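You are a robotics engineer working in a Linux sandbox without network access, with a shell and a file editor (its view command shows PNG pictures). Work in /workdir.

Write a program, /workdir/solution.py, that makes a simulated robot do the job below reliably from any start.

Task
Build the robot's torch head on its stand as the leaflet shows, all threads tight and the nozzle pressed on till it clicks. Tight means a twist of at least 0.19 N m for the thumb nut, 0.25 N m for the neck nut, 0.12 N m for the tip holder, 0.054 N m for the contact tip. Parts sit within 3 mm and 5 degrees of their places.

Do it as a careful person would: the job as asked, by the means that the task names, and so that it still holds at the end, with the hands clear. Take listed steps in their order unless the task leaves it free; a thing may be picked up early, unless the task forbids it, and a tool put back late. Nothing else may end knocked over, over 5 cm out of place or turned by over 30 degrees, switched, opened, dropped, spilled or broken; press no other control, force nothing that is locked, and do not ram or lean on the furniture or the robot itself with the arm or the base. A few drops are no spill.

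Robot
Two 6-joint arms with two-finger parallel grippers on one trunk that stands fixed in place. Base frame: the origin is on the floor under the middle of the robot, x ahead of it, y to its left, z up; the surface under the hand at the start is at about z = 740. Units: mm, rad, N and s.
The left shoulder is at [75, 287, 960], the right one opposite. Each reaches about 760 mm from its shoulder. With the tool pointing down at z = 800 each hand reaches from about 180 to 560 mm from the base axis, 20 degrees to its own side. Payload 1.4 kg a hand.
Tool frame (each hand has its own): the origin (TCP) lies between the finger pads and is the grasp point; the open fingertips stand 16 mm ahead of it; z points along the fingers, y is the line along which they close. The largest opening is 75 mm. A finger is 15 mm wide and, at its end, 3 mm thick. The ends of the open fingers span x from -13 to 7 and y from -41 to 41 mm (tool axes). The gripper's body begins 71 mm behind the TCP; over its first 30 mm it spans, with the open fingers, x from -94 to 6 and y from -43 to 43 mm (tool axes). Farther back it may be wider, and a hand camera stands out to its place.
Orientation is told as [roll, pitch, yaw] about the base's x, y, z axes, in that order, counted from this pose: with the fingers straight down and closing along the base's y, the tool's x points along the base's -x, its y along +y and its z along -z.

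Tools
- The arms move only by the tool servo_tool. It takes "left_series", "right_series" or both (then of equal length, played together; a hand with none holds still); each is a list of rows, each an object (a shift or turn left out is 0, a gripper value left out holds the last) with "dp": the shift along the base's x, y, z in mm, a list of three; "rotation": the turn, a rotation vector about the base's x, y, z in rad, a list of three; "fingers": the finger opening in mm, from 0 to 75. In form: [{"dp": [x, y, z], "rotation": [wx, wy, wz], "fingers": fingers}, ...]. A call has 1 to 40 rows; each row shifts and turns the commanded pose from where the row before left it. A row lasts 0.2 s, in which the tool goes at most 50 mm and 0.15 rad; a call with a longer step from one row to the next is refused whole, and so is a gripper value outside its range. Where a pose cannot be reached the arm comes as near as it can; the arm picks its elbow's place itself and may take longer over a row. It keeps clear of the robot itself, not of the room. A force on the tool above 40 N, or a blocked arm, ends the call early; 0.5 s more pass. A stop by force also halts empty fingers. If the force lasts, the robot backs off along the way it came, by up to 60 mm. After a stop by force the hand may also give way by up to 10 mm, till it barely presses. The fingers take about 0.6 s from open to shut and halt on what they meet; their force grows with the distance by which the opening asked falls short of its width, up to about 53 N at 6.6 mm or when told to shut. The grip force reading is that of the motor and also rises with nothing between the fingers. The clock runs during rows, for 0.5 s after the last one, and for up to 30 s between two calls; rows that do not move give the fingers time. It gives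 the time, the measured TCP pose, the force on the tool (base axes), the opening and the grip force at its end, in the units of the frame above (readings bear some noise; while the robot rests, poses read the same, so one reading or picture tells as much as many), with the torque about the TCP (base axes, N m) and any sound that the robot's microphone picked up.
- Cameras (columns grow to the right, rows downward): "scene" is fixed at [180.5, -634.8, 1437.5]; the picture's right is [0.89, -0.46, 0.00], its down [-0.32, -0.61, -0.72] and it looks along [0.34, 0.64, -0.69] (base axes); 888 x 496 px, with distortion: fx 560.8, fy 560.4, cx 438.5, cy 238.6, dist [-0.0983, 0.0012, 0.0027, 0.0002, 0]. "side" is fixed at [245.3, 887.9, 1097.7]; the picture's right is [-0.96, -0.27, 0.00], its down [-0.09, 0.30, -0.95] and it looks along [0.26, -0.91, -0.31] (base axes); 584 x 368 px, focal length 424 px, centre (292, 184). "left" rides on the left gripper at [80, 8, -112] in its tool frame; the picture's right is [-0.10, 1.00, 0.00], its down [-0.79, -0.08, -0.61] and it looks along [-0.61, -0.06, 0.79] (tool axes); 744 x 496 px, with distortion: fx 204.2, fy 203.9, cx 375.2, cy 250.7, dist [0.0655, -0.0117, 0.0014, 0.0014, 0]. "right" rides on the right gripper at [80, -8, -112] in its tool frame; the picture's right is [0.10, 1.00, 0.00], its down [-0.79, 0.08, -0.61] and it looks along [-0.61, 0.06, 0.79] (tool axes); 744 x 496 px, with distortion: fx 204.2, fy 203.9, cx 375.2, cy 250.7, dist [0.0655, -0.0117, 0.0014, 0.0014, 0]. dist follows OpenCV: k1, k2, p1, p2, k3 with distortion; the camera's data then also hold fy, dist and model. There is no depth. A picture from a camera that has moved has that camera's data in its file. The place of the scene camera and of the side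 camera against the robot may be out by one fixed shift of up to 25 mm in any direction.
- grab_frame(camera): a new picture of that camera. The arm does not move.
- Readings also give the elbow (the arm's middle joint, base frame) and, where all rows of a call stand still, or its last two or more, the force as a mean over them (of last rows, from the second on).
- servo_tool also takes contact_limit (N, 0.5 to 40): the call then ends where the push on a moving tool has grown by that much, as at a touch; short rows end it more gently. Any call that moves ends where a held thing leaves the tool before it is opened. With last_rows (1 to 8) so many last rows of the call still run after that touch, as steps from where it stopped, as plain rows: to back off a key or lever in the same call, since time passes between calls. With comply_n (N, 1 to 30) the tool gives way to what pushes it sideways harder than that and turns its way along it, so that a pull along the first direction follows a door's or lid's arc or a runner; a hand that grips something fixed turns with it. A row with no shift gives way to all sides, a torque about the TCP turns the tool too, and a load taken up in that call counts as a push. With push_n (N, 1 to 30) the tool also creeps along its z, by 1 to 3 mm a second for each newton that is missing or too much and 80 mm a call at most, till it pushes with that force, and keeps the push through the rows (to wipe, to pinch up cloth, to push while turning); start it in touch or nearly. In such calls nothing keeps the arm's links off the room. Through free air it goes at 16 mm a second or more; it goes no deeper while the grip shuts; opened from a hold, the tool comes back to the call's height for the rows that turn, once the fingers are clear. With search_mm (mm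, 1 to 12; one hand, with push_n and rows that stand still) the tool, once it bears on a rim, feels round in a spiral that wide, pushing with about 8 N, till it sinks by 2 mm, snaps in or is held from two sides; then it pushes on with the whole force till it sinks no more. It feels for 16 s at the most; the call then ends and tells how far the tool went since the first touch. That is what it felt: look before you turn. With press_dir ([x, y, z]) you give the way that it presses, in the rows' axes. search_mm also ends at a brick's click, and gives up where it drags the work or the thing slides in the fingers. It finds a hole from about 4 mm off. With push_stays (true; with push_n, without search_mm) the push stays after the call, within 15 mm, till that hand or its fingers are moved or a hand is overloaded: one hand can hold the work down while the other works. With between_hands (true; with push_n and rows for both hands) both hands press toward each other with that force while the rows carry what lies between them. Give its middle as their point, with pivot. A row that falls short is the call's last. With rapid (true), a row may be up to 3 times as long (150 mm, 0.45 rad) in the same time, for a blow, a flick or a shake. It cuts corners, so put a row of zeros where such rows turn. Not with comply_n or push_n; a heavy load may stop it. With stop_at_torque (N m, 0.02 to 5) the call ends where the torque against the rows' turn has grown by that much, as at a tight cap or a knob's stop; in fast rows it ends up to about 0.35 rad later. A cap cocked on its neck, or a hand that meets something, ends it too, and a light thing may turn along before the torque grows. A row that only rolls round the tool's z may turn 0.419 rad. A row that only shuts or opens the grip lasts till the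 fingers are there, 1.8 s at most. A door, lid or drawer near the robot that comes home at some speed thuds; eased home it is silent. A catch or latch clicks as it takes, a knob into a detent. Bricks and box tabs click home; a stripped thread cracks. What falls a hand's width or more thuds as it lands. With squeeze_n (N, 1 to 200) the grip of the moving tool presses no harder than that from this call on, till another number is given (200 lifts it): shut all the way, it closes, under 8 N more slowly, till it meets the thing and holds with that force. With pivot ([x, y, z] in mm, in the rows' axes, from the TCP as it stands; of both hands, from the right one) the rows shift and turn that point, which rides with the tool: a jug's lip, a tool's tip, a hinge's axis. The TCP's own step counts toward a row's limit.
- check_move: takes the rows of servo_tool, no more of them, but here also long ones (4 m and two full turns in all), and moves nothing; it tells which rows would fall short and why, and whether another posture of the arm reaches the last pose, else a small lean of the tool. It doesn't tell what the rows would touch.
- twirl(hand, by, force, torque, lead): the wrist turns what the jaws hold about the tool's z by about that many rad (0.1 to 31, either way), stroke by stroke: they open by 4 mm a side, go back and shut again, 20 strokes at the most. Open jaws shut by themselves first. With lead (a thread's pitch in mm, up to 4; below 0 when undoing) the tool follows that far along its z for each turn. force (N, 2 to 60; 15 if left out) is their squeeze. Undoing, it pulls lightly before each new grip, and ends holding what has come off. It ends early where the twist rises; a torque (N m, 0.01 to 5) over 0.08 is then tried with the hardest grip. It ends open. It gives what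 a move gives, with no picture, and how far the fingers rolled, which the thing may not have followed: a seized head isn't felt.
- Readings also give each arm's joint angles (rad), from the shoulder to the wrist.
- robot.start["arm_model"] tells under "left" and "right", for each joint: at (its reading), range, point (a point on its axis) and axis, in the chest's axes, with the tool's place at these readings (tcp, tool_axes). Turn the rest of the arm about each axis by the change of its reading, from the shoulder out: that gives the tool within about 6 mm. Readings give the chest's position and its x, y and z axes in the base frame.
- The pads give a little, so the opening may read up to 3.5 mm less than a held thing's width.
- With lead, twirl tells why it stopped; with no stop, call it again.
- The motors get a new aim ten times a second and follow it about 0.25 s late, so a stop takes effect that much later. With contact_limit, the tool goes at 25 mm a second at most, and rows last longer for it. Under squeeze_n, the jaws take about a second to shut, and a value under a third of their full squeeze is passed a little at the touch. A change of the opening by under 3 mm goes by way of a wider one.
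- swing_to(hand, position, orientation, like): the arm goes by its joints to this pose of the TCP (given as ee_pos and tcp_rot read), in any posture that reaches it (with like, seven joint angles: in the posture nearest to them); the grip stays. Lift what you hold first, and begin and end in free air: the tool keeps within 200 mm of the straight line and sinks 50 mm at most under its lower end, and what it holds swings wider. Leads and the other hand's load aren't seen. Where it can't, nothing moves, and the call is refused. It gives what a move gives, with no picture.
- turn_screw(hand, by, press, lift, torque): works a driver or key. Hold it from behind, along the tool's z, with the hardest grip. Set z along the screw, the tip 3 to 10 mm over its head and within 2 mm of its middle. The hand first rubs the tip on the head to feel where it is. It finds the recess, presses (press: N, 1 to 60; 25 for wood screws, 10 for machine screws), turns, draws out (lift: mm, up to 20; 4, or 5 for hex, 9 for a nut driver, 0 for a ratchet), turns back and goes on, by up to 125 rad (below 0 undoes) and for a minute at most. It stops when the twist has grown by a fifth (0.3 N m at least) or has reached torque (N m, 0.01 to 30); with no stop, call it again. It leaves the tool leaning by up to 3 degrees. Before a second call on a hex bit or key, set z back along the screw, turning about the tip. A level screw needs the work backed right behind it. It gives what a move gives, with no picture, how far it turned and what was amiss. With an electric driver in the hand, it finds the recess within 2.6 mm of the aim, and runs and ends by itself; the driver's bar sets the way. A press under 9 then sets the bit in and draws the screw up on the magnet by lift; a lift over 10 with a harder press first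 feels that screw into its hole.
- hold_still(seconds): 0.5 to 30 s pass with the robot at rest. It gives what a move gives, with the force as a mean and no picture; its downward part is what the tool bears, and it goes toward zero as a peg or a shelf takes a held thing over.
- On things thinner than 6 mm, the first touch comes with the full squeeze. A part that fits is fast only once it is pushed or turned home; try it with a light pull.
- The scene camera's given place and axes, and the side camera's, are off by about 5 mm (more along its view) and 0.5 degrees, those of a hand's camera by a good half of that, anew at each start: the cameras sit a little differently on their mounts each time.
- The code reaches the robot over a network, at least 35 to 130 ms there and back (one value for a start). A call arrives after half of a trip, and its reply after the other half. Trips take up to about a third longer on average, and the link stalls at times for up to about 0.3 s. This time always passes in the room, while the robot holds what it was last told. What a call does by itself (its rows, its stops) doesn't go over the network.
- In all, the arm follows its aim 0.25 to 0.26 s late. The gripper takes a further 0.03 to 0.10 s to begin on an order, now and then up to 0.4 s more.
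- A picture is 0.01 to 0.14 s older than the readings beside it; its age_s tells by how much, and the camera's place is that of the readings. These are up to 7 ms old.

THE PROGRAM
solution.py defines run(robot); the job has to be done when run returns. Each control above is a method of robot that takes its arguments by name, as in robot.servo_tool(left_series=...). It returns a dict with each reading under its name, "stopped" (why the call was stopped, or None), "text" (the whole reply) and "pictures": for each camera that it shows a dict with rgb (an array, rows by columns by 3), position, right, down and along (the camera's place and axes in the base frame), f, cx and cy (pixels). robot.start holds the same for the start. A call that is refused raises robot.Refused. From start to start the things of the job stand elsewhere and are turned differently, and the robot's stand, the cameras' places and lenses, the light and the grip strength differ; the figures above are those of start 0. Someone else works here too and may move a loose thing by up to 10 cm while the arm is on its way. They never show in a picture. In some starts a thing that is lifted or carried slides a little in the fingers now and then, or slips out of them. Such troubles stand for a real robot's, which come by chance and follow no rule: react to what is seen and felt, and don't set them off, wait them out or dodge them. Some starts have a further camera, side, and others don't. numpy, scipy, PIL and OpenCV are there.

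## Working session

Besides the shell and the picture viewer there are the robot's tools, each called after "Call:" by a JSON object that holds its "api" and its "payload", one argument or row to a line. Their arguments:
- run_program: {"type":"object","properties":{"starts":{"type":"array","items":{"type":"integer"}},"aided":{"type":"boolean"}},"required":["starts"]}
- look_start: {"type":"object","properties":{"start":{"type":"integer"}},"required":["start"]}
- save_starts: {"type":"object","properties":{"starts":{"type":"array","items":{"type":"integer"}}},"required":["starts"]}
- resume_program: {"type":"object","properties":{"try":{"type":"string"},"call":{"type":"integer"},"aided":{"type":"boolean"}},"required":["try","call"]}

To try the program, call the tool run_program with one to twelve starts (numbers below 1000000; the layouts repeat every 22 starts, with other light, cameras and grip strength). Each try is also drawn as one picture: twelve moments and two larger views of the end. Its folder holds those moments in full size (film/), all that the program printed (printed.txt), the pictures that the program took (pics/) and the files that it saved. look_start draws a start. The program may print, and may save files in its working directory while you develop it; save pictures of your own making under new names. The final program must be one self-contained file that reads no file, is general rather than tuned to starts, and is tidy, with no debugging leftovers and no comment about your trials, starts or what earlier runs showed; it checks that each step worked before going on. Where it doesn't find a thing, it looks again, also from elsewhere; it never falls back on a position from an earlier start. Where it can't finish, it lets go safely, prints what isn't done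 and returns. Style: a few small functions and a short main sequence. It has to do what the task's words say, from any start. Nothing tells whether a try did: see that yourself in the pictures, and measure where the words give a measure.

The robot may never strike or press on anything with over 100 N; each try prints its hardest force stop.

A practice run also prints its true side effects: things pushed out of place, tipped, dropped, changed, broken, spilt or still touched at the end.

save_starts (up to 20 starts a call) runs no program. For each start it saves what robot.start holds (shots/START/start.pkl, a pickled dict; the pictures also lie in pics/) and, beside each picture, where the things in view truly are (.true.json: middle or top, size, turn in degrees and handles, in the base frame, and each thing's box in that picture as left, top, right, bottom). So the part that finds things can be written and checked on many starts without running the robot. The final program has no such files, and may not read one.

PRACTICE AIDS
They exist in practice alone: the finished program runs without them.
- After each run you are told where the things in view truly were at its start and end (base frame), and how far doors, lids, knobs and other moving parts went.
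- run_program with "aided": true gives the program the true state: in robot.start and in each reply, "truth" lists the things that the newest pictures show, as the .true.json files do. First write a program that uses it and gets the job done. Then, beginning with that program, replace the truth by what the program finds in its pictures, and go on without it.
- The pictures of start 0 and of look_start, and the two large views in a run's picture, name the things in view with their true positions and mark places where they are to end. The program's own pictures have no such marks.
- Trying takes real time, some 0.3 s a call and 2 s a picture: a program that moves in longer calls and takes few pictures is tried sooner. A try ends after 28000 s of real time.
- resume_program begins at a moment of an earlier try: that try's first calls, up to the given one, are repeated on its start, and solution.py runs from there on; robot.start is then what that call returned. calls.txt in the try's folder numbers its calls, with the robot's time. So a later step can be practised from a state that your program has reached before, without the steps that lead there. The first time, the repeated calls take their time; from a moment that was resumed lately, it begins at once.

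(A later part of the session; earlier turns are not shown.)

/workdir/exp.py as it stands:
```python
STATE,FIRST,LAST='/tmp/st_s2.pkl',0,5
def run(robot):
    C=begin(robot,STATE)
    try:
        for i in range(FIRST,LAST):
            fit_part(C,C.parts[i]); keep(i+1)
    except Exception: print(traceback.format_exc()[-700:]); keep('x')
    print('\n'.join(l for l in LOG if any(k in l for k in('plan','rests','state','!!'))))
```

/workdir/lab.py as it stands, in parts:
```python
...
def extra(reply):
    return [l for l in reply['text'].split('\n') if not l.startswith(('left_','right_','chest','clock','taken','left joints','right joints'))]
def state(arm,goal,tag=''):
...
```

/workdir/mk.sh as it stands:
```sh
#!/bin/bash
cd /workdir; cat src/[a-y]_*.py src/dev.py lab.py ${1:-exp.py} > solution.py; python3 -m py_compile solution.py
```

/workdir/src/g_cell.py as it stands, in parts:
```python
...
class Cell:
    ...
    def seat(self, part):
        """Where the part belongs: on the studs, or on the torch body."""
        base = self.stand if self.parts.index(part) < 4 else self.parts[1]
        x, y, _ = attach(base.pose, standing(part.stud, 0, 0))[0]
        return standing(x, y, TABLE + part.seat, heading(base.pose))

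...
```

Call:
{"api": "resume_program", "payload": {
  "try": "007_start2",
  "call": 44
}}

```text
start 2: the program ran to its end; ended at 1125 s after 431 calls; force stops 0; side effects: none; picture: runs/034_start2/film.png
truly, at the start (base frame, mm): insulating plate middle [276.0, 270.0, 745.0], turned 108.0 degrees; torch body middle [542.0, 234.0, 766.0], turned 31.0 degrees; rubber boot middle [641.0, 386.0, 755.0], turned 47.0 degrees; torch neck middle [570.0, -105.0, 808.0], turned -90.0 degrees; wire liner middle [570.0, -165.0, 768.0], turned -90.0 degrees; insulator sleeve middle [421.0, -171.0, 747.0], turned -28.0 degrees; gas diffuser middle [563.0, 102.0, 746.0], turned -148.0 degrees; thumb nut middle [582.0, 495.0, 749.0], turned -35.0 degrees; thumb nut middle [391.0, 100.0, 749.0], turned 23.0 degrees; neck nut middle [493.0, -252.0, 749.0], turned 111.0 degrees; tip holder middle [492.0, -79.0, 758.0], turned 58.0 degrees; contact tip middle [570.0, -220.0, 791.0], turned -90.0 degrees; gas nozzle middle [368.0, -26.0, 777.0], turned 160.0 degrees
truly, at the end (base frame, mm): insulating plate middle [490.0, 51.0, 773.0], turned 90.0 degrees; torch body middle [490.0, 49.0, 804.0], turned 90.0 degrees; rubber boot middle [491.0, 49.0, 801.0], turned 5.0 degrees; torch neck middle [570.0, -105.0, 808.0], turned -90.0 degrees; wire liner middle [570.0, -165.0, 768.0], turned -90.0 degrees; insulator sleeve middle [421.0, -171.0, 747.0], turned -28.0 degrees; gas diffuser middle [563.0, 102.0, 746.0], turned -148.0 degrees; thumb nut middle [490.0, 0.0, 795.0], turned -153.0 degrees; thumb nut middle [490.0, 100.0, 795.0], turned -12.0 degrees; neck nut middle [493.0, -252.0, 749.0], turned 111.0 degrees; tip holder middle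 [492.0, -79.0, 758.0], turned 58.0 degrees; contact tip middle [570.0, -220.0, 791.0], turned -90.0 degrees; gas nozzle middle [368.0, -26.0, 777.0], turned 160.0 degrees; leaflet middle [806.0, 17.0, 873.0], turned -86.0 degrees
   44     1 plan insulating plate right 2.82 1.89 0.75
   88    86 rests [1.1  0.33 0.25 0.   0.   3.14]
   88    86 state 1 calls 88
   88    86 plan torch body left 1.59 -0.89 0.55
  127   197 rests [ 0.15 -1.06  0.41  0.    0.    3.14]
  127   197 state 2 calls 127
  127   198 plan thumb nut left 2.11 0.35 0.45
  302   580 rests [ 0.38 -0.14 -0.35  0.    0.    1.58]
  302   580 state 3 calls 302
  302   581 plan thumb nut left 1.68 -0.53 0.65
  403   852 !! stopped in row 20 (left hand): the held thing left the tool; the commanded pose is now the measured one ['stopped in row 20 (left hand): the held thing left the tool; the commanded pose is now the measured one']
  418   888 !! stopped in row 18 (left hand): the held thing left the tool; the commanded pose is now the measured one ['stopped in row 18 (left hand): the held thing left the tool; the commanded pose is now the measured one']
  434   926 rests [-0.24 -0.62 -0.97  0.    0.    1.58]
  434   926 state 4 calls 434
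  434   927 plan rubber boot left 1.63 0.14 0.65
  475  1019 rests [ 0.73 -0.48  1.45  0.    0.   -1.48]
  475  1019 state 5 calls 475
```

```bash
cd /workdir && awk '$1>=127' runs/034_start2/log.txt | cut -c1-190 | grep -v "^ *[0-9]* *[0-9]* lower 0" | sed 's/  */ /g'
```

```text
 127 197 #19 spot 0.64 [ 0.15 -1.06 0.32] [ 0. 0. -0.] [(0.76,)]
 127 197 rests [ 0.15 -1.06 0.41 0. 0. 3.14]
 127 197 state 2 calls 127
 127 198 plan thumb nut left 2.11 0.35 0.45
 130 206 #20 spot 0.59 [ 0.38 -0.04 0. ] [0. 0. 0.] [(0.83,)]
 133 209 #21 spot 0.55 [0.31 0.07 0. ] [0. 0. 0.] [(0.75,)]
 133 209 at grasp [-0.3 -0.5 -0.29]
 135 212 opening 22.7 54.7
 136 213 #22 spot 0.57 [0.06 0.15 0. ] [0. 0. 0.] [(0.79,)]
 142 240 watcher [ 422.26 -155.16 809.19] -0.39 worker -1.2
 144 244 #23 gauge 0.58 [0.05 0.05 0.3 ] [ 0.1 0.4 -0. ] [(0.72, [0.7, 0.1, 0.2], 0.56), (0.44, [0.8, -1.3, 0.8], 0.62)]
 144 244 gauged e [-3. 1.5 23.9] [1. 0.5 0.4] cmd [ 2.7 -1.2 -0.7] F [ 0. -0.4 1.4] 
 147 249 #25 gauge 0.59 [-0.11 0.02 -0.41] [ 0. 0. -0.] [(0.71, [0.5, -0.3, 0.6], 0.57), (0.48, [0.7, -0.9, 1.5], 0.61)]
 147 249 gauged e [-3.3 0.1 20. ] [0.4 0.5 0.2] cmd [ 4.4 -2. 4.8] F [ 2.8 -1.9 -1.3] 
 154 257 lower 1 e [-0.3 -0.5 -3.4] [-0.2 0.2 0.1] cmd [ 2.4 1.1 -5.9] F [-7.4 4.2 10.2] 
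 155 258 lower 2 e [-0.8 -1. -3.4] [-0.1 -0. 0.1] cmd [ 3.2 1.8 -6.3] F [ 0.6 0.1 13.4] 
 157 261 #27 gauge 0.58 [ 0.5 0.02 -0.31] [ 0. 0.2 -0. ] [(0.69, [0.4, -0.1, 0.4], 0.63), (0.45, [0.6, -0.7, 1.7], 0.6)]
 157 261 gauged e [ 0.2 -0.8 -0.1] [0.1 0.1 0. ] cmd [ 3.2 1.8 -6.3] F [ 0.6 0.1 13.4] 
 164 282 screw right 0.5 1.9 -2.2
 169 297 #29 spot 0.65 [ 0. 0. -1.48] [0. 0. 0.] [(0.78,)]
 177 306 #30 screw 0.57 [ 7.73 -2.74 -0.01] [-347. 0. 0.] [(0.78, [0.1, -0.1, -0.2], 0.52)]
 179 312 stroke 22.8 32.0 0.07 [-3.3 -4.5 -0.2] 
 184 320 #31 screw 0.56 [ 7.52 -0.65 -0.08] [-220.1 0. 0. ] [(0.77, [0.5, 0.0, -0.3], 0.53)]
 186 324 stroke 22.4 32.2 0.02 [-4.2 -3.2 3.2] 
 191 331 #32 screw 0.56 [ 7.11 -0.24 -0.42] [-69.5 0. 0. ] [(0.77, [0.4, -0.0, -0.3], 0.52)]
 193 337 stroke 22.4 33.5 0.1 [-3. -3.2 -0.1] 
 197 343 #33 screw 0.56 [ 6.59 -0.59 0.36] [-1.6 0. 0. ] [(0.77, [0.5, 0.1, -0.2], 0.52)]
 199 348 stroke 22.7 33.5 0.07 [-4.1 -4.3 0.2] 
 202 354 #34 screw 0.56 [6.09 0.39 1.11] [124.1 0. 0. ] [(0.78, [0.4, -0.0, -0.3], 0.53)]
 204 359 stroke 22.8 33.4 0.09 [-4.6 -2.9 2.6] 
 207 364 #35 screw 0.57 [ 5.55 -1.14 0.51] [82.3 0. 0. ] [(0.77, [0.4, 0.1, -0.1], 0.55)]
 209 370 stroke 22.7 27.8 0.04 [-3.8 -3.5 1.4] 
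 213 375 #36 screw 0.56 [ 5.08 -0.42 1.29] [-34.7 0. 0. ] [(0.77, [0.5, 0.2, -0.1], 0.54)]
 215 380 stroke 22.2 33.2 0.1 [-3.7 -1.4 2.2] 
 218 386 #37 screw 0.58 [ 4.64 -0.39 -0.12] [94.2 0. 0. ] [(0.77, [0.4, 0.1, -0.2], 0.54)]
 220 391 stroke 22.2 33.1 0.07 [-3.2 -3.3 1. ] 
 223 396 #38 screw 0.56 [4.07 0.06 1.27] [23.9 0. 0. ] [(0.77, [0.4, 0.1, -0.1], 0.54)]
 225 401 stroke 22.5 27.5 0.04 [-3.4 -4. 1.3] 
 228 407 #39 screw 0.56 [ 3.73 -0.96 -0.09] [87.4 0. 0. ] [(0.77, [0.4, 0.1, -0.2], 0.56)]
 230 413 stroke 22.9 33.7 0.06 [-4.8 -4. 1.3] 
 235 420 #40 screw 0.57 [ 3.28 -1.05 0.09] [-123.2 0. 0. ] [(0.77, [0.5, 0.2, 0.0], 0.55)]
 237 426 stroke 22.8 27.2 0.07 [-2.9 -3.2 1.1] 
 241 432 #41 screw 0.57 [2.89 1.08 0.05] [54.3 0. 0. ] [(0.76, [0.4, 0.1, -0.1], 0.55)]
 243 439 stroke 23.1 33.8 0.08 [-3. -2.2 0.5] 
 247 446 #42 screw 0.56 [ 2.53 0.05 -0.71] [59.4 0. 0. ] [(0.76, [0.5, 0.0, -0.2], 0.57)]
 249 463 stroke 22.6 33.6 0.07 [-3.8 -2.5 2.5] 
 253 470 #43 screw 0.57 [ 2.08 -0.92 -0.67] [-22.3 0. 0. ] [(0.76, [0.5, 0.1, -0.1], 0.56)]
 255 477 stroke 22.7 28.3 0.1 [-2.8 -3.1 -0.1] 
 260 483 #44 screw 0.57 [ 1.68 0.95 -0.22] [35.8 0. 0. ] [(0.76, [0.4, 0.1, -0.2], 0.55)]
 262 490 stroke 22.9 27.5 0.06 [-3.6 -2.9 0. ] 
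 267 496 #45 screw 0.55 [1.12 1.03 0.69] [54.9 0. 0. ] [(0.78, [0.5, 0.2, -0.1], 0.55)]
 269 503 stroke 22.9 33.6 0.06 [-3.7 -2.5 0.8] 
 274 512 #46 screw 0.54 [ 0.56 1.21 -0.57] [111.3 0. 0. ] [(0.77, [0.4, 0.2, -0.0], 0.56)]
 276 521 stroke 22.7 33.4 0.19 [-4.1 -4. 0.2] 
 281 529 #47 screw 0.52 [-0.18 0.94 0.64] [94.7 0. 0. ] [(0.77, [0.3, 0.1, -0.0], 0.55)]
 283 536 stroke 22.5 31.4 0.39 [-1.7 -4. 0.4] 
 288 544 #48 screw 0.55 [-0.5 -1.4 -2.04] [-164.4 0. 0. ] [(0.76, [0.4, 0.2, 0.0], 0.57)]
 290 552 stroke 22.8 32.7 0.23 [-1.6 -4.9 -1.2] 
 294 558 #49 screw 0.54 [-0.48 -0.93 -0.28] [4.3 0. 0. ] [(0.76, [0.4, 0.1, -0.1], 0.57)]
 296 566 stroke 22.4 32.3 0.38 [-2.8 -5.2 0.2] 
 299 574 #50 screw 0.53 [-0.47 -1.24 -0.2 ] [32. 0. 0.] [(0.77, [0.5, 0.1, -0.1], 0.57)]
 302 580 #51 spot 0.63 [ 0.38 -0.14 0.12] [0. 0. 0.] [(0.77,)]
 302 580 rests [ 0.38 -0.14 -0.35 0. 0. 1.58]
 302 580 state 3 calls 302
 302 581 plan thumb nut left 1.68 -0.53 0.65
 307 599 #52 spot 0.59 [-1.56 -0.27 0. ] [0. 0. 0.] [(0.65,)]
 311 602 #53 spot 0.55 [ 0.88 -0.09 0. ] [0. 0. 0.] [(0.59,)]
 312 603 at grasp [0.57 0.01 0.43]
 314 605 opening 22.1 55.5
 315 607 #54 spot 0.46 [0.24 0.29 0. ] [0. 0. 0.] [(0.61,)]
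 320 628 watcher [497.99 -71.23 810.26] 0.05 worker -0.71
 322 633 #55 gauge 0.57 [ 0.32 0.02 -0.44] [-0. 1.4 0. ] [(0.74, [-0.2, -0.3, 0.1], 0.57), (0.7, [-0.1, 0.0, -0.5], 0.64)]
 322 633 gauged e [ 0.2 -1.4 26.2] [1. 0.9 0.5] cmd [-0.6 0.2 -0.7] F [-4.9 1.1 -0.7] 
 325 638 #57 gauge 0.58 [-0.05 0.05 0.08] [-0. 0. 0.] [(0.73, [-0.1, -0.2, 0.1], 0.58), (0.71, [-0.2, 0.1, -0.2], 0.63)]
 325 638 gauged e [-2.5 -0.5 20.7] [ 0.3 0.7 -0. ] cmd [ 2.7 -0.6 3.4] F [ 4. -1.3 -1.2] 
 333 646 lower 1 e [-0.8 -0.9 -2. ] [-0.2 0.1 0.1] cmd [ 3.1 1.8 -5.2] F [-10. 4.5 15.9] 
 334 647 lower 2 e [-1. -0.6 -2.3] [-0.2 0.1 -0.1] cmd [ 3.8 2.3 -5.3] F [-12.4 5.7 16.5] 
 336 651 #59 gauge 0.61 [ 0.21 0.01 -0.14] [-0. 0.3 0. ] [(0.7, [-0.2, -0.2, 0.1], 0.57), (0.71, [-0.3, 0.2, -0.1], 0.65)]
 336 651 gauged e [-0.1 -0.3 0.6] [-0.2 0.1 0. ] cmd [ 3.8 2.3 -5.3] F [-12.4 5.7 16.5] 
 343 670 screw left 0.35 1.47 -3.7
 345 674 #61 spot 0.62 [ 0. 0. -2.55] [0. 0. 0.] [(0.8,)]
 351 681 #62 screw 0.68 [ 7.35 0.21 -1.57] [12.8 0. 0. ] [(0.68, [0.2, -0.0, 0.0], 0.64)]
 353 688 stroke 22.5 32.1 0.0 [-6.6 1.9 0.1] 
 356 695 #63 screw 0.68 [ 6.81 0.16 -0.77] [76.5 0. 0. ] [(0.68, [0.4, -0.1, -0.0], 0.64)]
 358 705 stroke 22.8 32.5 0.04 [-3.3 1.9 3.5] 
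 361 712 #64 screw 0.68 [ 6.27 -0.87 -1.07] [28.7 0. 0. ] [(0.67, [0.2, -0.1, -0.1], 0.6)]
 363 720 stroke 22.2 33.3 0.05 [-4.4 1.7 0.7] 
 366 726 #65 screw 0.68 [ 5.55 0.18 -0.62] [59.2 0. 0. ] [(0.67, [0.3, -0.0, -0.0], 0.61)]
 368 734 stroke 22.6 33.2 0.06 [-5. 2.4 2.2] 
 371 741 #66 screw 0.68 [ 4.85 0.04 -0.14] [58. 0. 0.] [(0.68, [0.3, -0.1, -0.0], 0.64)]
 373 750 stroke 22.7 33.2 0.08 [-2.8 0.3 2.2] 
 376 756 #67 screw 0.67 [ 4.05 -0.84 -0.32] [52.7 0. 0. ] [(0.67, [0.3, -0.0, -0.0], 0.61)]
 378 765 stroke 22.6 33.1 0.01 [-5.2 1.2 1.7] 
 381 772 #68 screw 0.66 [3.33 0.76 0.18] [102.5 0. 0. ] [(0.68, [0.1, -0.0, -0.0], 0.62)]
 383 781 stroke 22.7 32.9 0.07 [-4.4 0.7 1.3] 
 386 789 #69 screw 0.65 [ 2.66 -0.8 -0.98] [58.3 0. 0. ] [(0.67, [0.0, -0.0, -0.0], 0.57)]
 388 800 stroke 22.7 33.1 0.07 [-6.8 2. 0. ] 
 391 809 #70 screw 0.64 [1.86 0.84 0.91] [53.8 0. 0. ] [(0.67, [0.2, 0.0, 0.1], 0.58)]
 393 820 stroke 22.5 32.9 0.04 [-5.3 1.5 1.8] 
 396 828 #71 screw 0.64 [ 0.93 -0.62 -0.82] [97. 0. 0.] [(0.67, [0.4, 0.0, 0.1], 0.55)]
 398 840 stroke 22.5 33.5 0.16 [-5.5 1.3 1.2] 
 401 846 #72 screw 0.64 [-0.01 -0.42 -0.06] [113.4 0. 0. ] [(0.67, [0.2, 0.0, 0.1], 0.57)]
 403 852 !! stopped in row 20 (left hand): the held thing left the tool; the commanded pose is now the measured one ['stopped in row 20 (left hand): the held thing left the tool; the comm
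 403 852 stroke 0.0 28.9 -0.02 [ 4.8 -1.7 0.2] ['stopped in row 20 (left hand): the held thing left the tool; the commanded pose is now the measured one']
 409 862 #73 screw 0.64 [-0.4 -2.25 3.34] [-195.8 0. 0. ] [(0.67, [0.2, -0.0, 0.0], 0.6)]
 411 875 stroke 22.5 33.2 0.39 [-6. -0.8 -0.2] 
 416 882 #74 screw 0.64 [-0.57 0.39 0.22] [25.9 0. 0. ] [(0.68, [0.3, -0.0, 0.0], 0.56)]
 418 888 !! stopped in row 18 (left hand): the held thing left the tool; the commanded pose is now the measured one ['stopped in row 18 (left hand): the held thing left the tool; the comm
 418 888 stroke 0.1 38.4 -0.02 [-2.4 1.3 0.3] ['stopped in row 18 (left hand): the held thing left the tool; the commanded pose is now the measured one']
 424 902 #75 screw 0.66 [-0.64 -1.09 2.32] [-157.6 0. 0. ] [(0.67, [0.2, 0.0, 0.1], 0.64)]
 426 912 stroke 23.1 28.8 0.32 [-5. -0.4 -0.5] 
 431 920 #76 screw 0.65 [-0.78 -1.36 0.02] [20.6 0. 0. ] [(0.67, [0.2, 0.0, 0.1], 0.61)]
 434 926 #77 spot 0.64 [-0.24 -0.62 -0.19] [0. 0. 0.] [(0.77,)]
 434 926 rests [-0.24 -0.62 -0.97 0. 0. 1.58]
 434 926 state 4 calls 434
 434 927 plan rubber boot left 1.63 0.14 0.65
 436 932 #78 spot 0.66 [0.33 0.38 0. ] [0. 0. 0.] [(0.71,)]
 440 936 #79 spot 0.66 [0.35 0.31 0. ] [0. 0. 0.] [(0.53,)]
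 442 938 at grasp [-0.42 0.04 -0.5 ]
 444 941 opening 49.4 52.7
 445 942 #80 spot 0.54 [-0.12 -0.06 0. ] [0. 0. 0.] [(0.58,)]
 450 966 watcher [367.44 -46.11 867.55] 2.29 worker -0.6
 452 971 #81 gauge 0.62 [ 0.7 0.07 -1.03] [-0. 0.5 0. ] [(0.75, [0.2, 0.1, 0.3], 0.59), (0.73, [0.3, 0.1, 0.3], 0.63)]
 452 971 gauged e [-2.9 0.7 51.4] [ 0.3 1.1 -0.4] cmd [ 2. -0.6 1.3] F [ 0.8 -0.6 1.7] 
 455 979 #83 gauge 0.61 [ 0.2 0.02 -0.04] [-0. -0.2 0. ] [(0.74, [0.1, -0.2, 0.4], 0.6), (0.73, [0.1, 0.1, 0.3], 0.65)]
 455 980 gauged e [-1.3 0.8 38. ] [-0.2 0.3 -0. ] cmd [ 3.5 -0.3 1.1] F [ 1.7 -0.6 0.5] 
 467 992 lower 1 e [-0.4 -0.7 -2.3] [-0. 0.1 -0.1] cmd [ 1.8 -0.5 -5.3] F [-11.8 8.3 16.8] 
 468 993 lower 2 e [-0.1 -0.3 -2.5] [-0.1 -0. 0. ] cmd [ 2.1 0.8 -5.5] F [-9.1 5.1 17.7] 
 470 997 #85 gauge 0.61 [-0.02 -0.24 -1.19] [ 0. 0.8 -0. ] [(0.64, [-0.5, -0.5, -0.4], 0.63), (0.71, [0.2, -0.0, 0.1], 0.61)]
 470 997 gauged e [-0.5 0.1 1.5] [0.3 0.3 0.1] cmd [ 2.1 0.8 -5.5] F [-9.1 5.1 17.7] 
 475 1019 #87 spot 0.62 [ 0.73 -0.48 -0.01] [0. 0. 0.] [(0.79,)]
 475 1019 rests [ 0.73 -0.48 1.45 0. 0. -1.48]
 475 1019 state 5 calls 475
```

View /workdir/runs/034_start2/film.png

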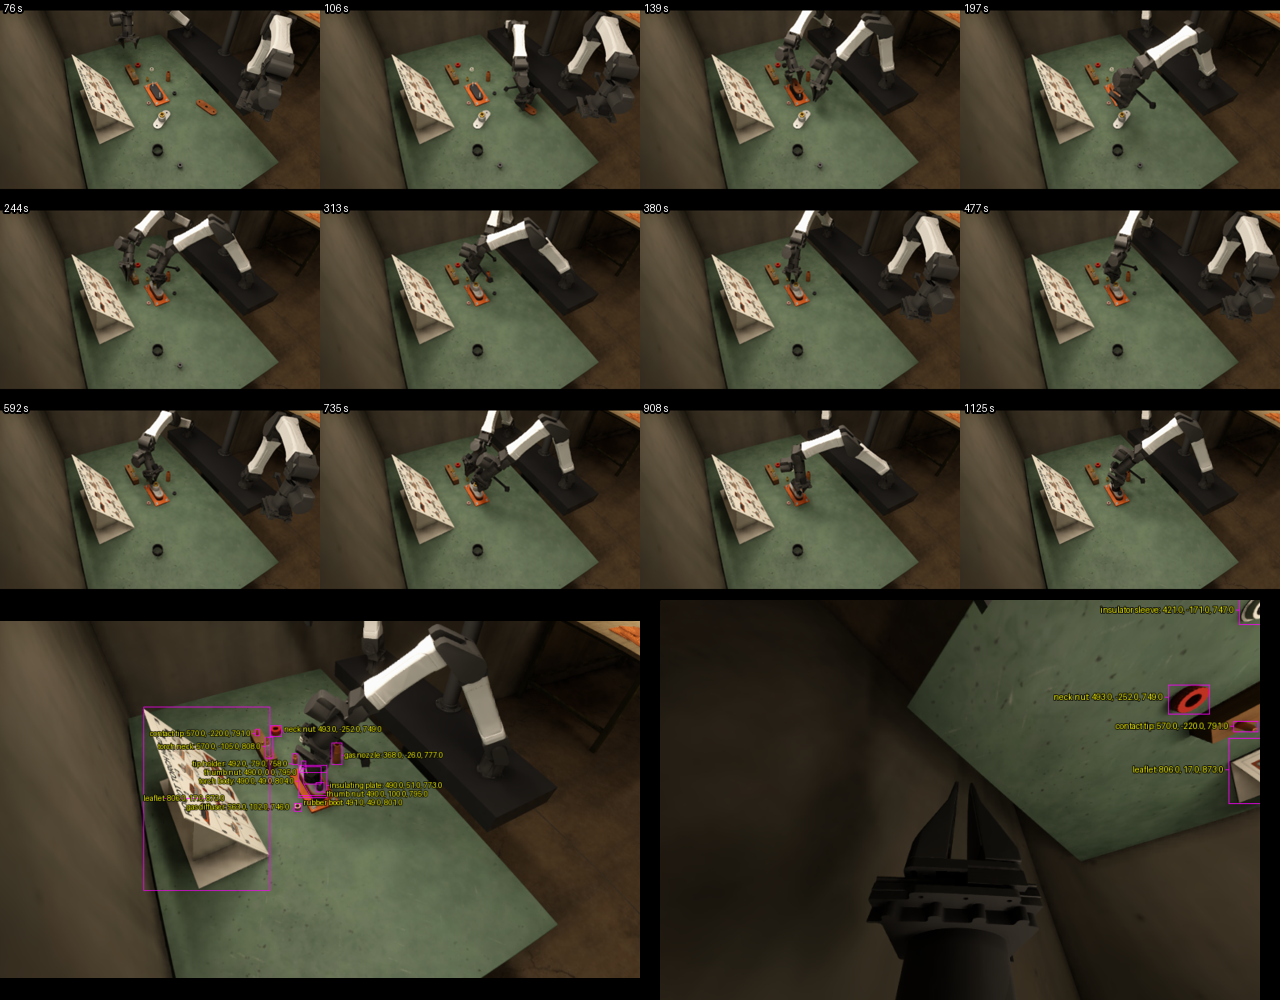

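```bash
cd /workdir
cat > lg.sh <<'E'
#!/bin/bash
# lg.sh RUN [from-call] [to-call]
awk -v a=${2:-0} -v b=${3:-99999} '$1>=a && $1<=b' /workdir/runs/$1_*/log.txt | sed 's/  */ /g; s/\[ /[/g; s/ \]/]/g' | cut -c1-170
E
chmod +x lg.sh
sed -i "s#^STATE.*#STATE,FIRST,LAST='/workdir/runs/034_start2/st_5.pkl',5,7#" exp.py && ./mk.sh
```

```text
(no output)
```

Call:
{"api": "resume_program", "payload": {
  "try": "034_start2",
  "call": 475
}}

```text
start 2: the program ran to its end; ended at 1482 s after 147 calls; force stops 1, the hardest at 50 N; side effects: none; picture: runs/035_start2/film.png
truly, at the start (base frame, mm): insulating plate middle [276.0, 270.0, 745.0], turned 108.0 degrees; torch body middle [542.0, 234.0, 766.0], turned 31.0 degrees; rubber boot middle [641.0, 386.0, 755.0], turned 47.0 degrees; torch neck middle [570.0, -105.0, 808.0], turned -90.0 degrees; wire liner middle [570.0, -165.0, 768.0], turned -90.0 degrees; insulator sleeve middle [421.0, -171.0, 747.0], turned -28.0 degrees; gas diffuser middle [563.0, 102.0, 746.0], turned -148.0 degrees; thumb nut middle [582.0, 495.0, 749.0], turned -35.0 degrees; thumb nut middle [391.0, 100.0, 749.0], turned 23.0 degrees; neck nut middle [493.0, -252.0, 749.0], turned 111.0 degrees; tip holder middle [492.0, -79.0, 758.0], turned 58.0 degrees; contact tip middle [570.0, -220.0, 791.0], turned -90.0 degrees; gas nozzle middle [368.0, -26.0, 777.0], turned 160.0 degrees
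truly, at the end (base frame, mm): insulating plate middle [490.0, 51.0, 773.0], turned 90.0 degrees; torch body middle [490.0, 49.0, 804.0], turned 90.0 degrees; rubber boot middle [650.0, 56.0, 766.0], turned 44.0 degrees; torch neck middle [490.0, 49.0, 856.0], turned -91.0 degrees; wire liner middle [570.0, -165.0, 768.0], turned -90.0 degrees; insulator sleeve middle [421.0, -171.0, 747.0], turned -28.0 degrees; gas diffuser middle [563.0, 102.0, 746.0], turned -148.0 degrees; thumb nut middle [490.0, 0.0, 795.0], turned -153.0 degrees; thumb nut middle [490.0, 100.0, 795.0], turned -1.0 degrees; neck nut middle [490.0, 49.0, 829.0], turned 118.0 degrees; tip holder middle [492.0, -79.0, 758.0], turned 58.0 degrees; contact tip middle [570.0, -220.0, 791.0], turned -90.0 degrees; gas nozzle middle [368.0, -26.0, 777.0], turned 160.0 degrees; leaflet middle [806.0, 17.0, 873.0], turned -86.0 degrees
t at 50 N']
  578   964 !! None ['stops so far: 2, the hardest at 50 N']
  579   971 !! None ['stops so far: 2, the hardest at 50 N']
  580   972 !! None ['stops so far: 2, the hardest at 50 N']
  581   975 !! None ['stops so far: 2, the hardest at 50 N']
  583   979 !! None ['stops so far: 2, the hardest at 50 N']
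  584   989 !! None ['stops so far: 2, the hardest at 50 N']
  585   990 !! None ['stops so far: 2, the hardest at 50 N']
  586   995 !! None ['stops so far: 2, the hardest at 50 N']
  588   999 !! None ['stops so far: 2, the hardest at 50 N']
  589  1008 !! None ['stops so far: 2, the hardest at 50 N']
  590  1009 !! None ['stops so far: 2, the hardest at 50 N']
  591  1012 !! None ['stops so far: 2, the hardest at 50 N']
  593  1016 !! None ['stops so far: 2, the hardest at 50 N']
  594  1026 !! None ['stops so far: 2, the hardest at 50 N']
  595  1027 !! None ['stops so far: 2, the hardest at 50 N']
  596  1032 !! None ['stops so far: 2, the hardest at 50 N']
  598  1037 !! None ['stops so far: 2, the hardest at 50 N']
  599  1047 !! None ['stops so far: 2, the hardest at 50 N']
  600  1048 !! None ['stops so far: 2, the hardest at 50 N']
  601  1051 !! None ['stops so far: 2, the hardest at 50 N']
  603  1055 !! None ['stops so far: 2, the hardest at 50 N']
  604  1063 !! None ['stops so far: 2, the hardest at 50 N']
  605  1064 !! None ['stops so far: 2, the hardest at 50 N']
  606  1068 !! None ['stops so far: 2, the hardest at 50 N']
  608  1072 !! None ['stops so far: 2, the hardest at 50 N']
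  609  1080 !! None ['stops so far: 2, the hardest at 50 N']
  610  1082 !! None ['stops so far: 2, the hardest at 50 N']
  611  1087 !! None ['stops so far: 2, the hardest at 50 N']
  613  1092 !! None ['stops so far: 2, the hardest at 50 N']
  614  1097 !! stopped in row 15 (left hand): the held thing left the tool; the commanded pose is now the measured one ['stops so far: 2, the hardest at 50 N', 'stopped in row 15 (left hand): the held thing left the tool; the commanded pose is now the measured one']
  615  1097 !! None ['stops so far: 2, the hardest at 50 N']
  616  1103 !! None ['stops so far: 2, the hardest at 50 N']
  617  1104 !! None ['stops so far: 2, the hardest at 50 N']
  618  1105 !! None ['stops so far: 2, the hardest at 50 N']
  620  1110 !! None ['stops so far: 2, the hardest at 50 N']
  621  1111 !! None ['stops so far: 2, the hardest at 50 N']
  622  1113 rests [ 0.27 -0.33  1.08  0.    0.   -1.56]
  622  1113 state 7 calls 622
```

```bash
cd /workdir && sed -i "s/'taken','left joints'/'taken','stops so far','left joints'/" lab.py && ./lg.sh 035 | grep -v "None \['stops so far" | sed "s/\['stops so far[^]]*\]//"
```

```text
 475 722 plan torch neck right 1.22 0.61 0.65
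 480 738 #0 spot 0.61 [-0.12 -0.36 0.] [0. 0. -0.] [(0.81,)]
 482 741 #1 spot 0.64 [0.83 0.41 0.] [0. 0. -0.] [(0.79,)]
 484 743 at grasp [-0.27 0.48 0.22]
 486 745 opening 17.5 55.9
 487 746 #2 spot 0.62 [0.74 1.51 0.] [0. 0. 0.] [(0.8,)]
 492 769 watcher [521.93 190.22 835.73] -0.11 worker 0.61
 494 773 #3 gauge 0.55 [2.09 -0.17 -2.78] [0.1 0.9 -0.3] [(0.66, [-0.2, 0.4, 0.1], 0.56), (0.62, [-1.7, -1.4, 1.5], 0.54)]
 494 773 gauged e [-4.4 0.2 28.2] [-0.8 1.1 0.3] cmd [1.4 -0. 0.2] F [-5.2 -4.5 -2.5] 
 497 778 #5 gauge 0.55 [0.06 -0.01 0.03] [0. 0.1 -0.] [(0.63, [0.0, 0.1, 0.1], 0.52), (0.61, [-1.9, -1.5, 1.2], 0.5)]
 497 778 gauged e [-6.5 -1.4 19.9] [-0.8 1.2 0.3] cmd [6.1 1.6 6.3] F [4.9 4.4 -1.1] 
 499 783 lower 0 e [-2.7 0.3 16.7] [-0.1 0.4 -0.] cmd [3.9 -0.4 -1.2] F [1.6 2.2 4.1] 
 500 784 lower 0 e [-0.8 -1. 13.6] [-0.2 -0.2 -0.3] cmd [4. 0.1 -0.7] F [0.6 0.7 -0.2] 
 501 785 lower 0 e [-1.1 -0.8 10.3] [-0.3 0.1 -0.2] cmd [3.2 2. -0.3] F [-1.8 -1.5 0.4] 
 502 786 lower 0 e [-1.3 -0.5 4.] [-0.3 0.1 -0.1] cmd [3.3 1.8 0.4] F [0.4 0.5 0.5] 
 503 788 lower 0 e [-0.6 -0.2 -1.8] [0.1 0.1 0.] cmd [2.7 1.7 0.] F [0.9 2.1 6.1] 
 504 789 lower 0 e [0.1 0.5 -3.] [0.2 -0.2 0.] cmd [2.2 0.9 -4.6] F [-7.5 -5.7 8.2] 
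 505 790 lower 1 e [-0. 0.8 -3.2] [0.2 -0.2 0.1] cmd [2. 0.8 -5.2] F [-8.5 -5.2 8.6] 
 506 792 lower 2 e [-0.3 0.6 -3.3] [-0.1 0. 0.] cmd [0.6 -1. -6.3] F [-4. -2.1 10.6] 
 508 796 #7 gauge 0.58 [0.66 -0.03 -0.87] [-0. 0.2 0.] [(0.61, [-0.2, 0.5, 0.3], 0.47), (0.61, [-1.9, -1.5, 1.2], 0.49)]
 508 796 gauged e [0.8 0.4 -0.3] [-0.3 0. -0.1] cmd [0.6 -1. -6.3] F [-4. -2.1 10.6] 
 513 816 #9 spot 0.62 [-0.02 0.67 0.83] [0. 0. -0.] [(0.7,)]
 513 816 rests [-0.02 0.67 0.5 0. 0. 3.14]
 513 816 state 6 calls 513
 513 816 plan neck nut right 1.79 0.11 0.65
 516 824 #10 spot 0.64 [0.61 -0.49 0.] [0. 0. 0.] [(0.69,)]
 519 826 #11 spot 0.61 [0.34 0.39 0.] [0. 0. 0.] [(0.53,)]
 520 827 at grasp [-0.55 -0.11 -0.47]
 522 829 opening 35.9 53.9
 523 830 #12 spot 0.56 [0.68 1.11 0.] [0. 0. 0.] [(0.62,)]
 528 848 watcher [543.49 180.47 867.01] -0.26 worker 0.64
 530 852 #13 gauge 0.67 [1.09 0.28 -1.64] [0.2 0.6 -0.1] [(0.63, [-0.1, 0.4, 0.2], 0.62), (0.78, [0.0, -0.1, 0.9], 0.55)]
 530 852 gauged e [-3.7 0.7 89.9] [-0.4 1.3 0.4] cmd [1.4 0.2 -1.2] F [0.3 0.9 1.8] 
 533 860 #15 gauge 0.66 [0.38 -0.01 -0.62] [-0. -0. 0.] [(0.64, [-0.5, 0.5, -0.1], 0.54), (0.78, [-0.3, -0.3, 1.3], 0.54)]
 533 860 gauged e [-0.2 1.7 50.8] [-0.3 0.4 0.1] cmd [1.9 0.1 -1.2] F [-1.6 -1.1 1.1] 
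 535 863 lower 0 e [-0.4 0. 35.9] [-0.1 0.2 -0.] cmd [2.1 -0.1 -0.4] F [1. 1. 1.6] 
 536 864 lower 0 e [-0.6 0.5 34.6] [-0. 0.2 0.1] cmd [1.9 0.2 -1.1] F [0.4 0. 0.9] 
 537 866 lower 0 e [0. 0. 32.7] [0. -0. -0.1] cmd [2.4 -0.5 -0.2] F [2. 2.2 0.5] 
 538 867 lower 0 e [-0.1 0.6 30.1] [-0. 0.2 0.1] cmd [1.1 0.2 -1.2] F [-4.3 -3.7 -0.2] 
 539 868 lower 1 e [0.8 -0.3 29.6] [0.1 0. 0.] cmd [1.5 -0.2 -0.6] F [-1. -0.7 0.3] 
 540 869 lower 0 e [0.4 1. 25.6] [0.2 -0.1 0.1] cmd [0.7 -0.8 -1.8] F [-6. -3.7 0.] 
 541 871 lower 0 e [0. 0.8 21.4] [0.1 -0.1 -0.] cmd [1.3 -1.5 -1.6] F [0.4 -0.2 2.1] 
 542 872 lower 0 e [-0. 0.2 17.1] [0.1 0.2 0.1] cmd [1.1 -0.8 -1.5] F [-1.4 -1.2 2.] 
 543 874 lower 0 e [-0.4 1.2 13.2] [-0. 0. 0.1] cmd [1.4 -1.6 -1.9] F [-0.4 -1.1 1.7] 
 544 875 lower 0 e [0.1 0.7 10.5] [-0. 0. -0.] cmd [1.7 -2. -2.8] F [0.4 0.4 2.5] 
 545 876 lower 0 e [-0.5 0.9 7.8] [0.1 -0.1 0.1] cmd [2. -1.9 -2.5] F [0.2 -0.2 1.2] 
 546 878 lower 0 e [0.5 -0.2 4.] [0.1 0. -0.1] cmd [0.9 -0.8 -2.] F [-0.5 -0.4 1.8] 
 547 880 lower 0 e [0.7 -0.2 0.] [0.2 -0.1 -0.] cmd [0.8 -0.7 -1.8] F [-0.7 0.6 2.] 
 548 881 lower 0 e [-0.4 1.6 -2.6] [0.1 -0.2 0.4] cmd [1.4 -2. -3.1] F [-3.5 -1.8 3.5] 
 549 882 lower 1 e [0.7 0.5 -3.] [0. -0. 0.1] cmd [0.6 -1.6 -5.4] F [-3.9 -1.9 7.4] 
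 550 884 lower 2 e [0.7 0.5 -3.] [0. -0. 0.1] cmd [0.1 -1.3 -5.8] F [-3.6 -2.1 7.5] 
 552 888 #17 gauge 0.63 [0.11 -0.02 0.08] [-0. 0.3 0.] [(0.66, [-0.1, 0.1, 0.2], 0.55), (0.78, [0.1, -0.1, 1.3], 0.49)]
 552 888 gauged e [-0.5 0.4 -1.7] [0.1 0. 0.3] cmd [0.1 -1.3 -5.8] F [-3.6 -2.1 7.5] 
 559 921 screw left 0.35 1.08 -3.2
 564 936 #19 spot 0.67 [0. 0. -1.06] [0. 0. 0.] [(0.79,)]
 572 946 #20 screw 0.67 [5.8 0.54 2.11] [21.6 0. 0.] [(0.66, [0.4, -0.1, 0.1], 0.48)]
 574 956 stroke 36.4 31.2 0.06 [-6.1 2.6 0.9] 
 577 962 #21 screw 0.66 [5.21 -1.03 -0.49] [60.7 0. 0.] [(0.67, [0.5, -0.0, 0.3], 0.47)]
 579 971 stroke 36.3 31.6 0.04 [-5.1 2.4 0.9] 
 582 977 #22 screw 0.66 [4.38 -0.99 -0.76] [46.4 0. 0.] [(0.68, [0.5, -0.0, 0.3], 0.47)]
 584 989 stroke 36.9 32.3 0.07 [-5.6 2.7 1.] 
 587 997 #23 screw 0.66 [3.7 -0.58 -0.76] [52.9 0. 0.] [(0.67, [0.5, 0.1, 0.3], 0.46)]
 589 1008 stroke 36.8 32.3 0.02 [-5.7 3. 0.7] 
 592 1014 #24 screw 0.66 [2.88 -0.76 -1.01] [48.2 0. 0.] [(0.67, [0.5, 0.1, 0.4], 0.46)]
 594 1026 stroke 36.7 32.4 0.03 [-7.3 2.9 0.7] 
 597 1035 #25 screw 0.66 [2.04 -0.93 -0.75] [55. 0. 0.] [(0.68, [0.6, 0.2, 0.6], 0.47)]
 599 1047 stroke 37.3 34.3 0.46 [-2.9 1.4 2.2] 
 602 1053 #26 screw 0.63 [-1.4 -0.85 -1.53] [93.9 0. 0.] [(0.67, [1.3, 1.8, 2.6], 0.49)]
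 604 1063 stroke 0.0 47.5 0.18 [-12.5 -9.1 7.] 
 607 1070 #27 screw 0.66 [0.5 -0.63 1.02] [-38.7 0. 0.] [(0.67, [0.5, 0.4, 0.7], 0.48)]
 609 1080 stroke 0.1 47.0 0.13 [-13.2 -9.8 5.8] 
 612 1089 #28 screw 0.66 [0.89 -0.48 -0.03] [-11.8 0. 0.] [(0.67, [0.6, 0.4, 0.8], 0.48)]
 614 1097 !! stopped in row 15 (left hand): the held thing left the tool; the commanded pose is now the measured one ['stops so far: 2, the hardest at 50 N', 'stopped in 
 614 1097 stroke 12.4 24.6 -0.12 [5.5 -2.9 3.3] ['stops so far: 2, the hardest at 50 N', 'stopped in row 15 (left hand): the held thing left the tool; the commanded pose 
 619 1108 #29 screw 0.66 [1.12 -2.55 1.23] [3. 0. 0.] [(0.66, [0.4, 0.4, 0.7], 0.48)]
 622 1113 #30 spot 0.68 [0.27 -0.33 -0.04] [0. 0. 0.] [(0.78,)]
 622 1113 rests [0.27 -0.33 1.08 0. 0. -1.56]
 622 1113 state 7 calls 622
```

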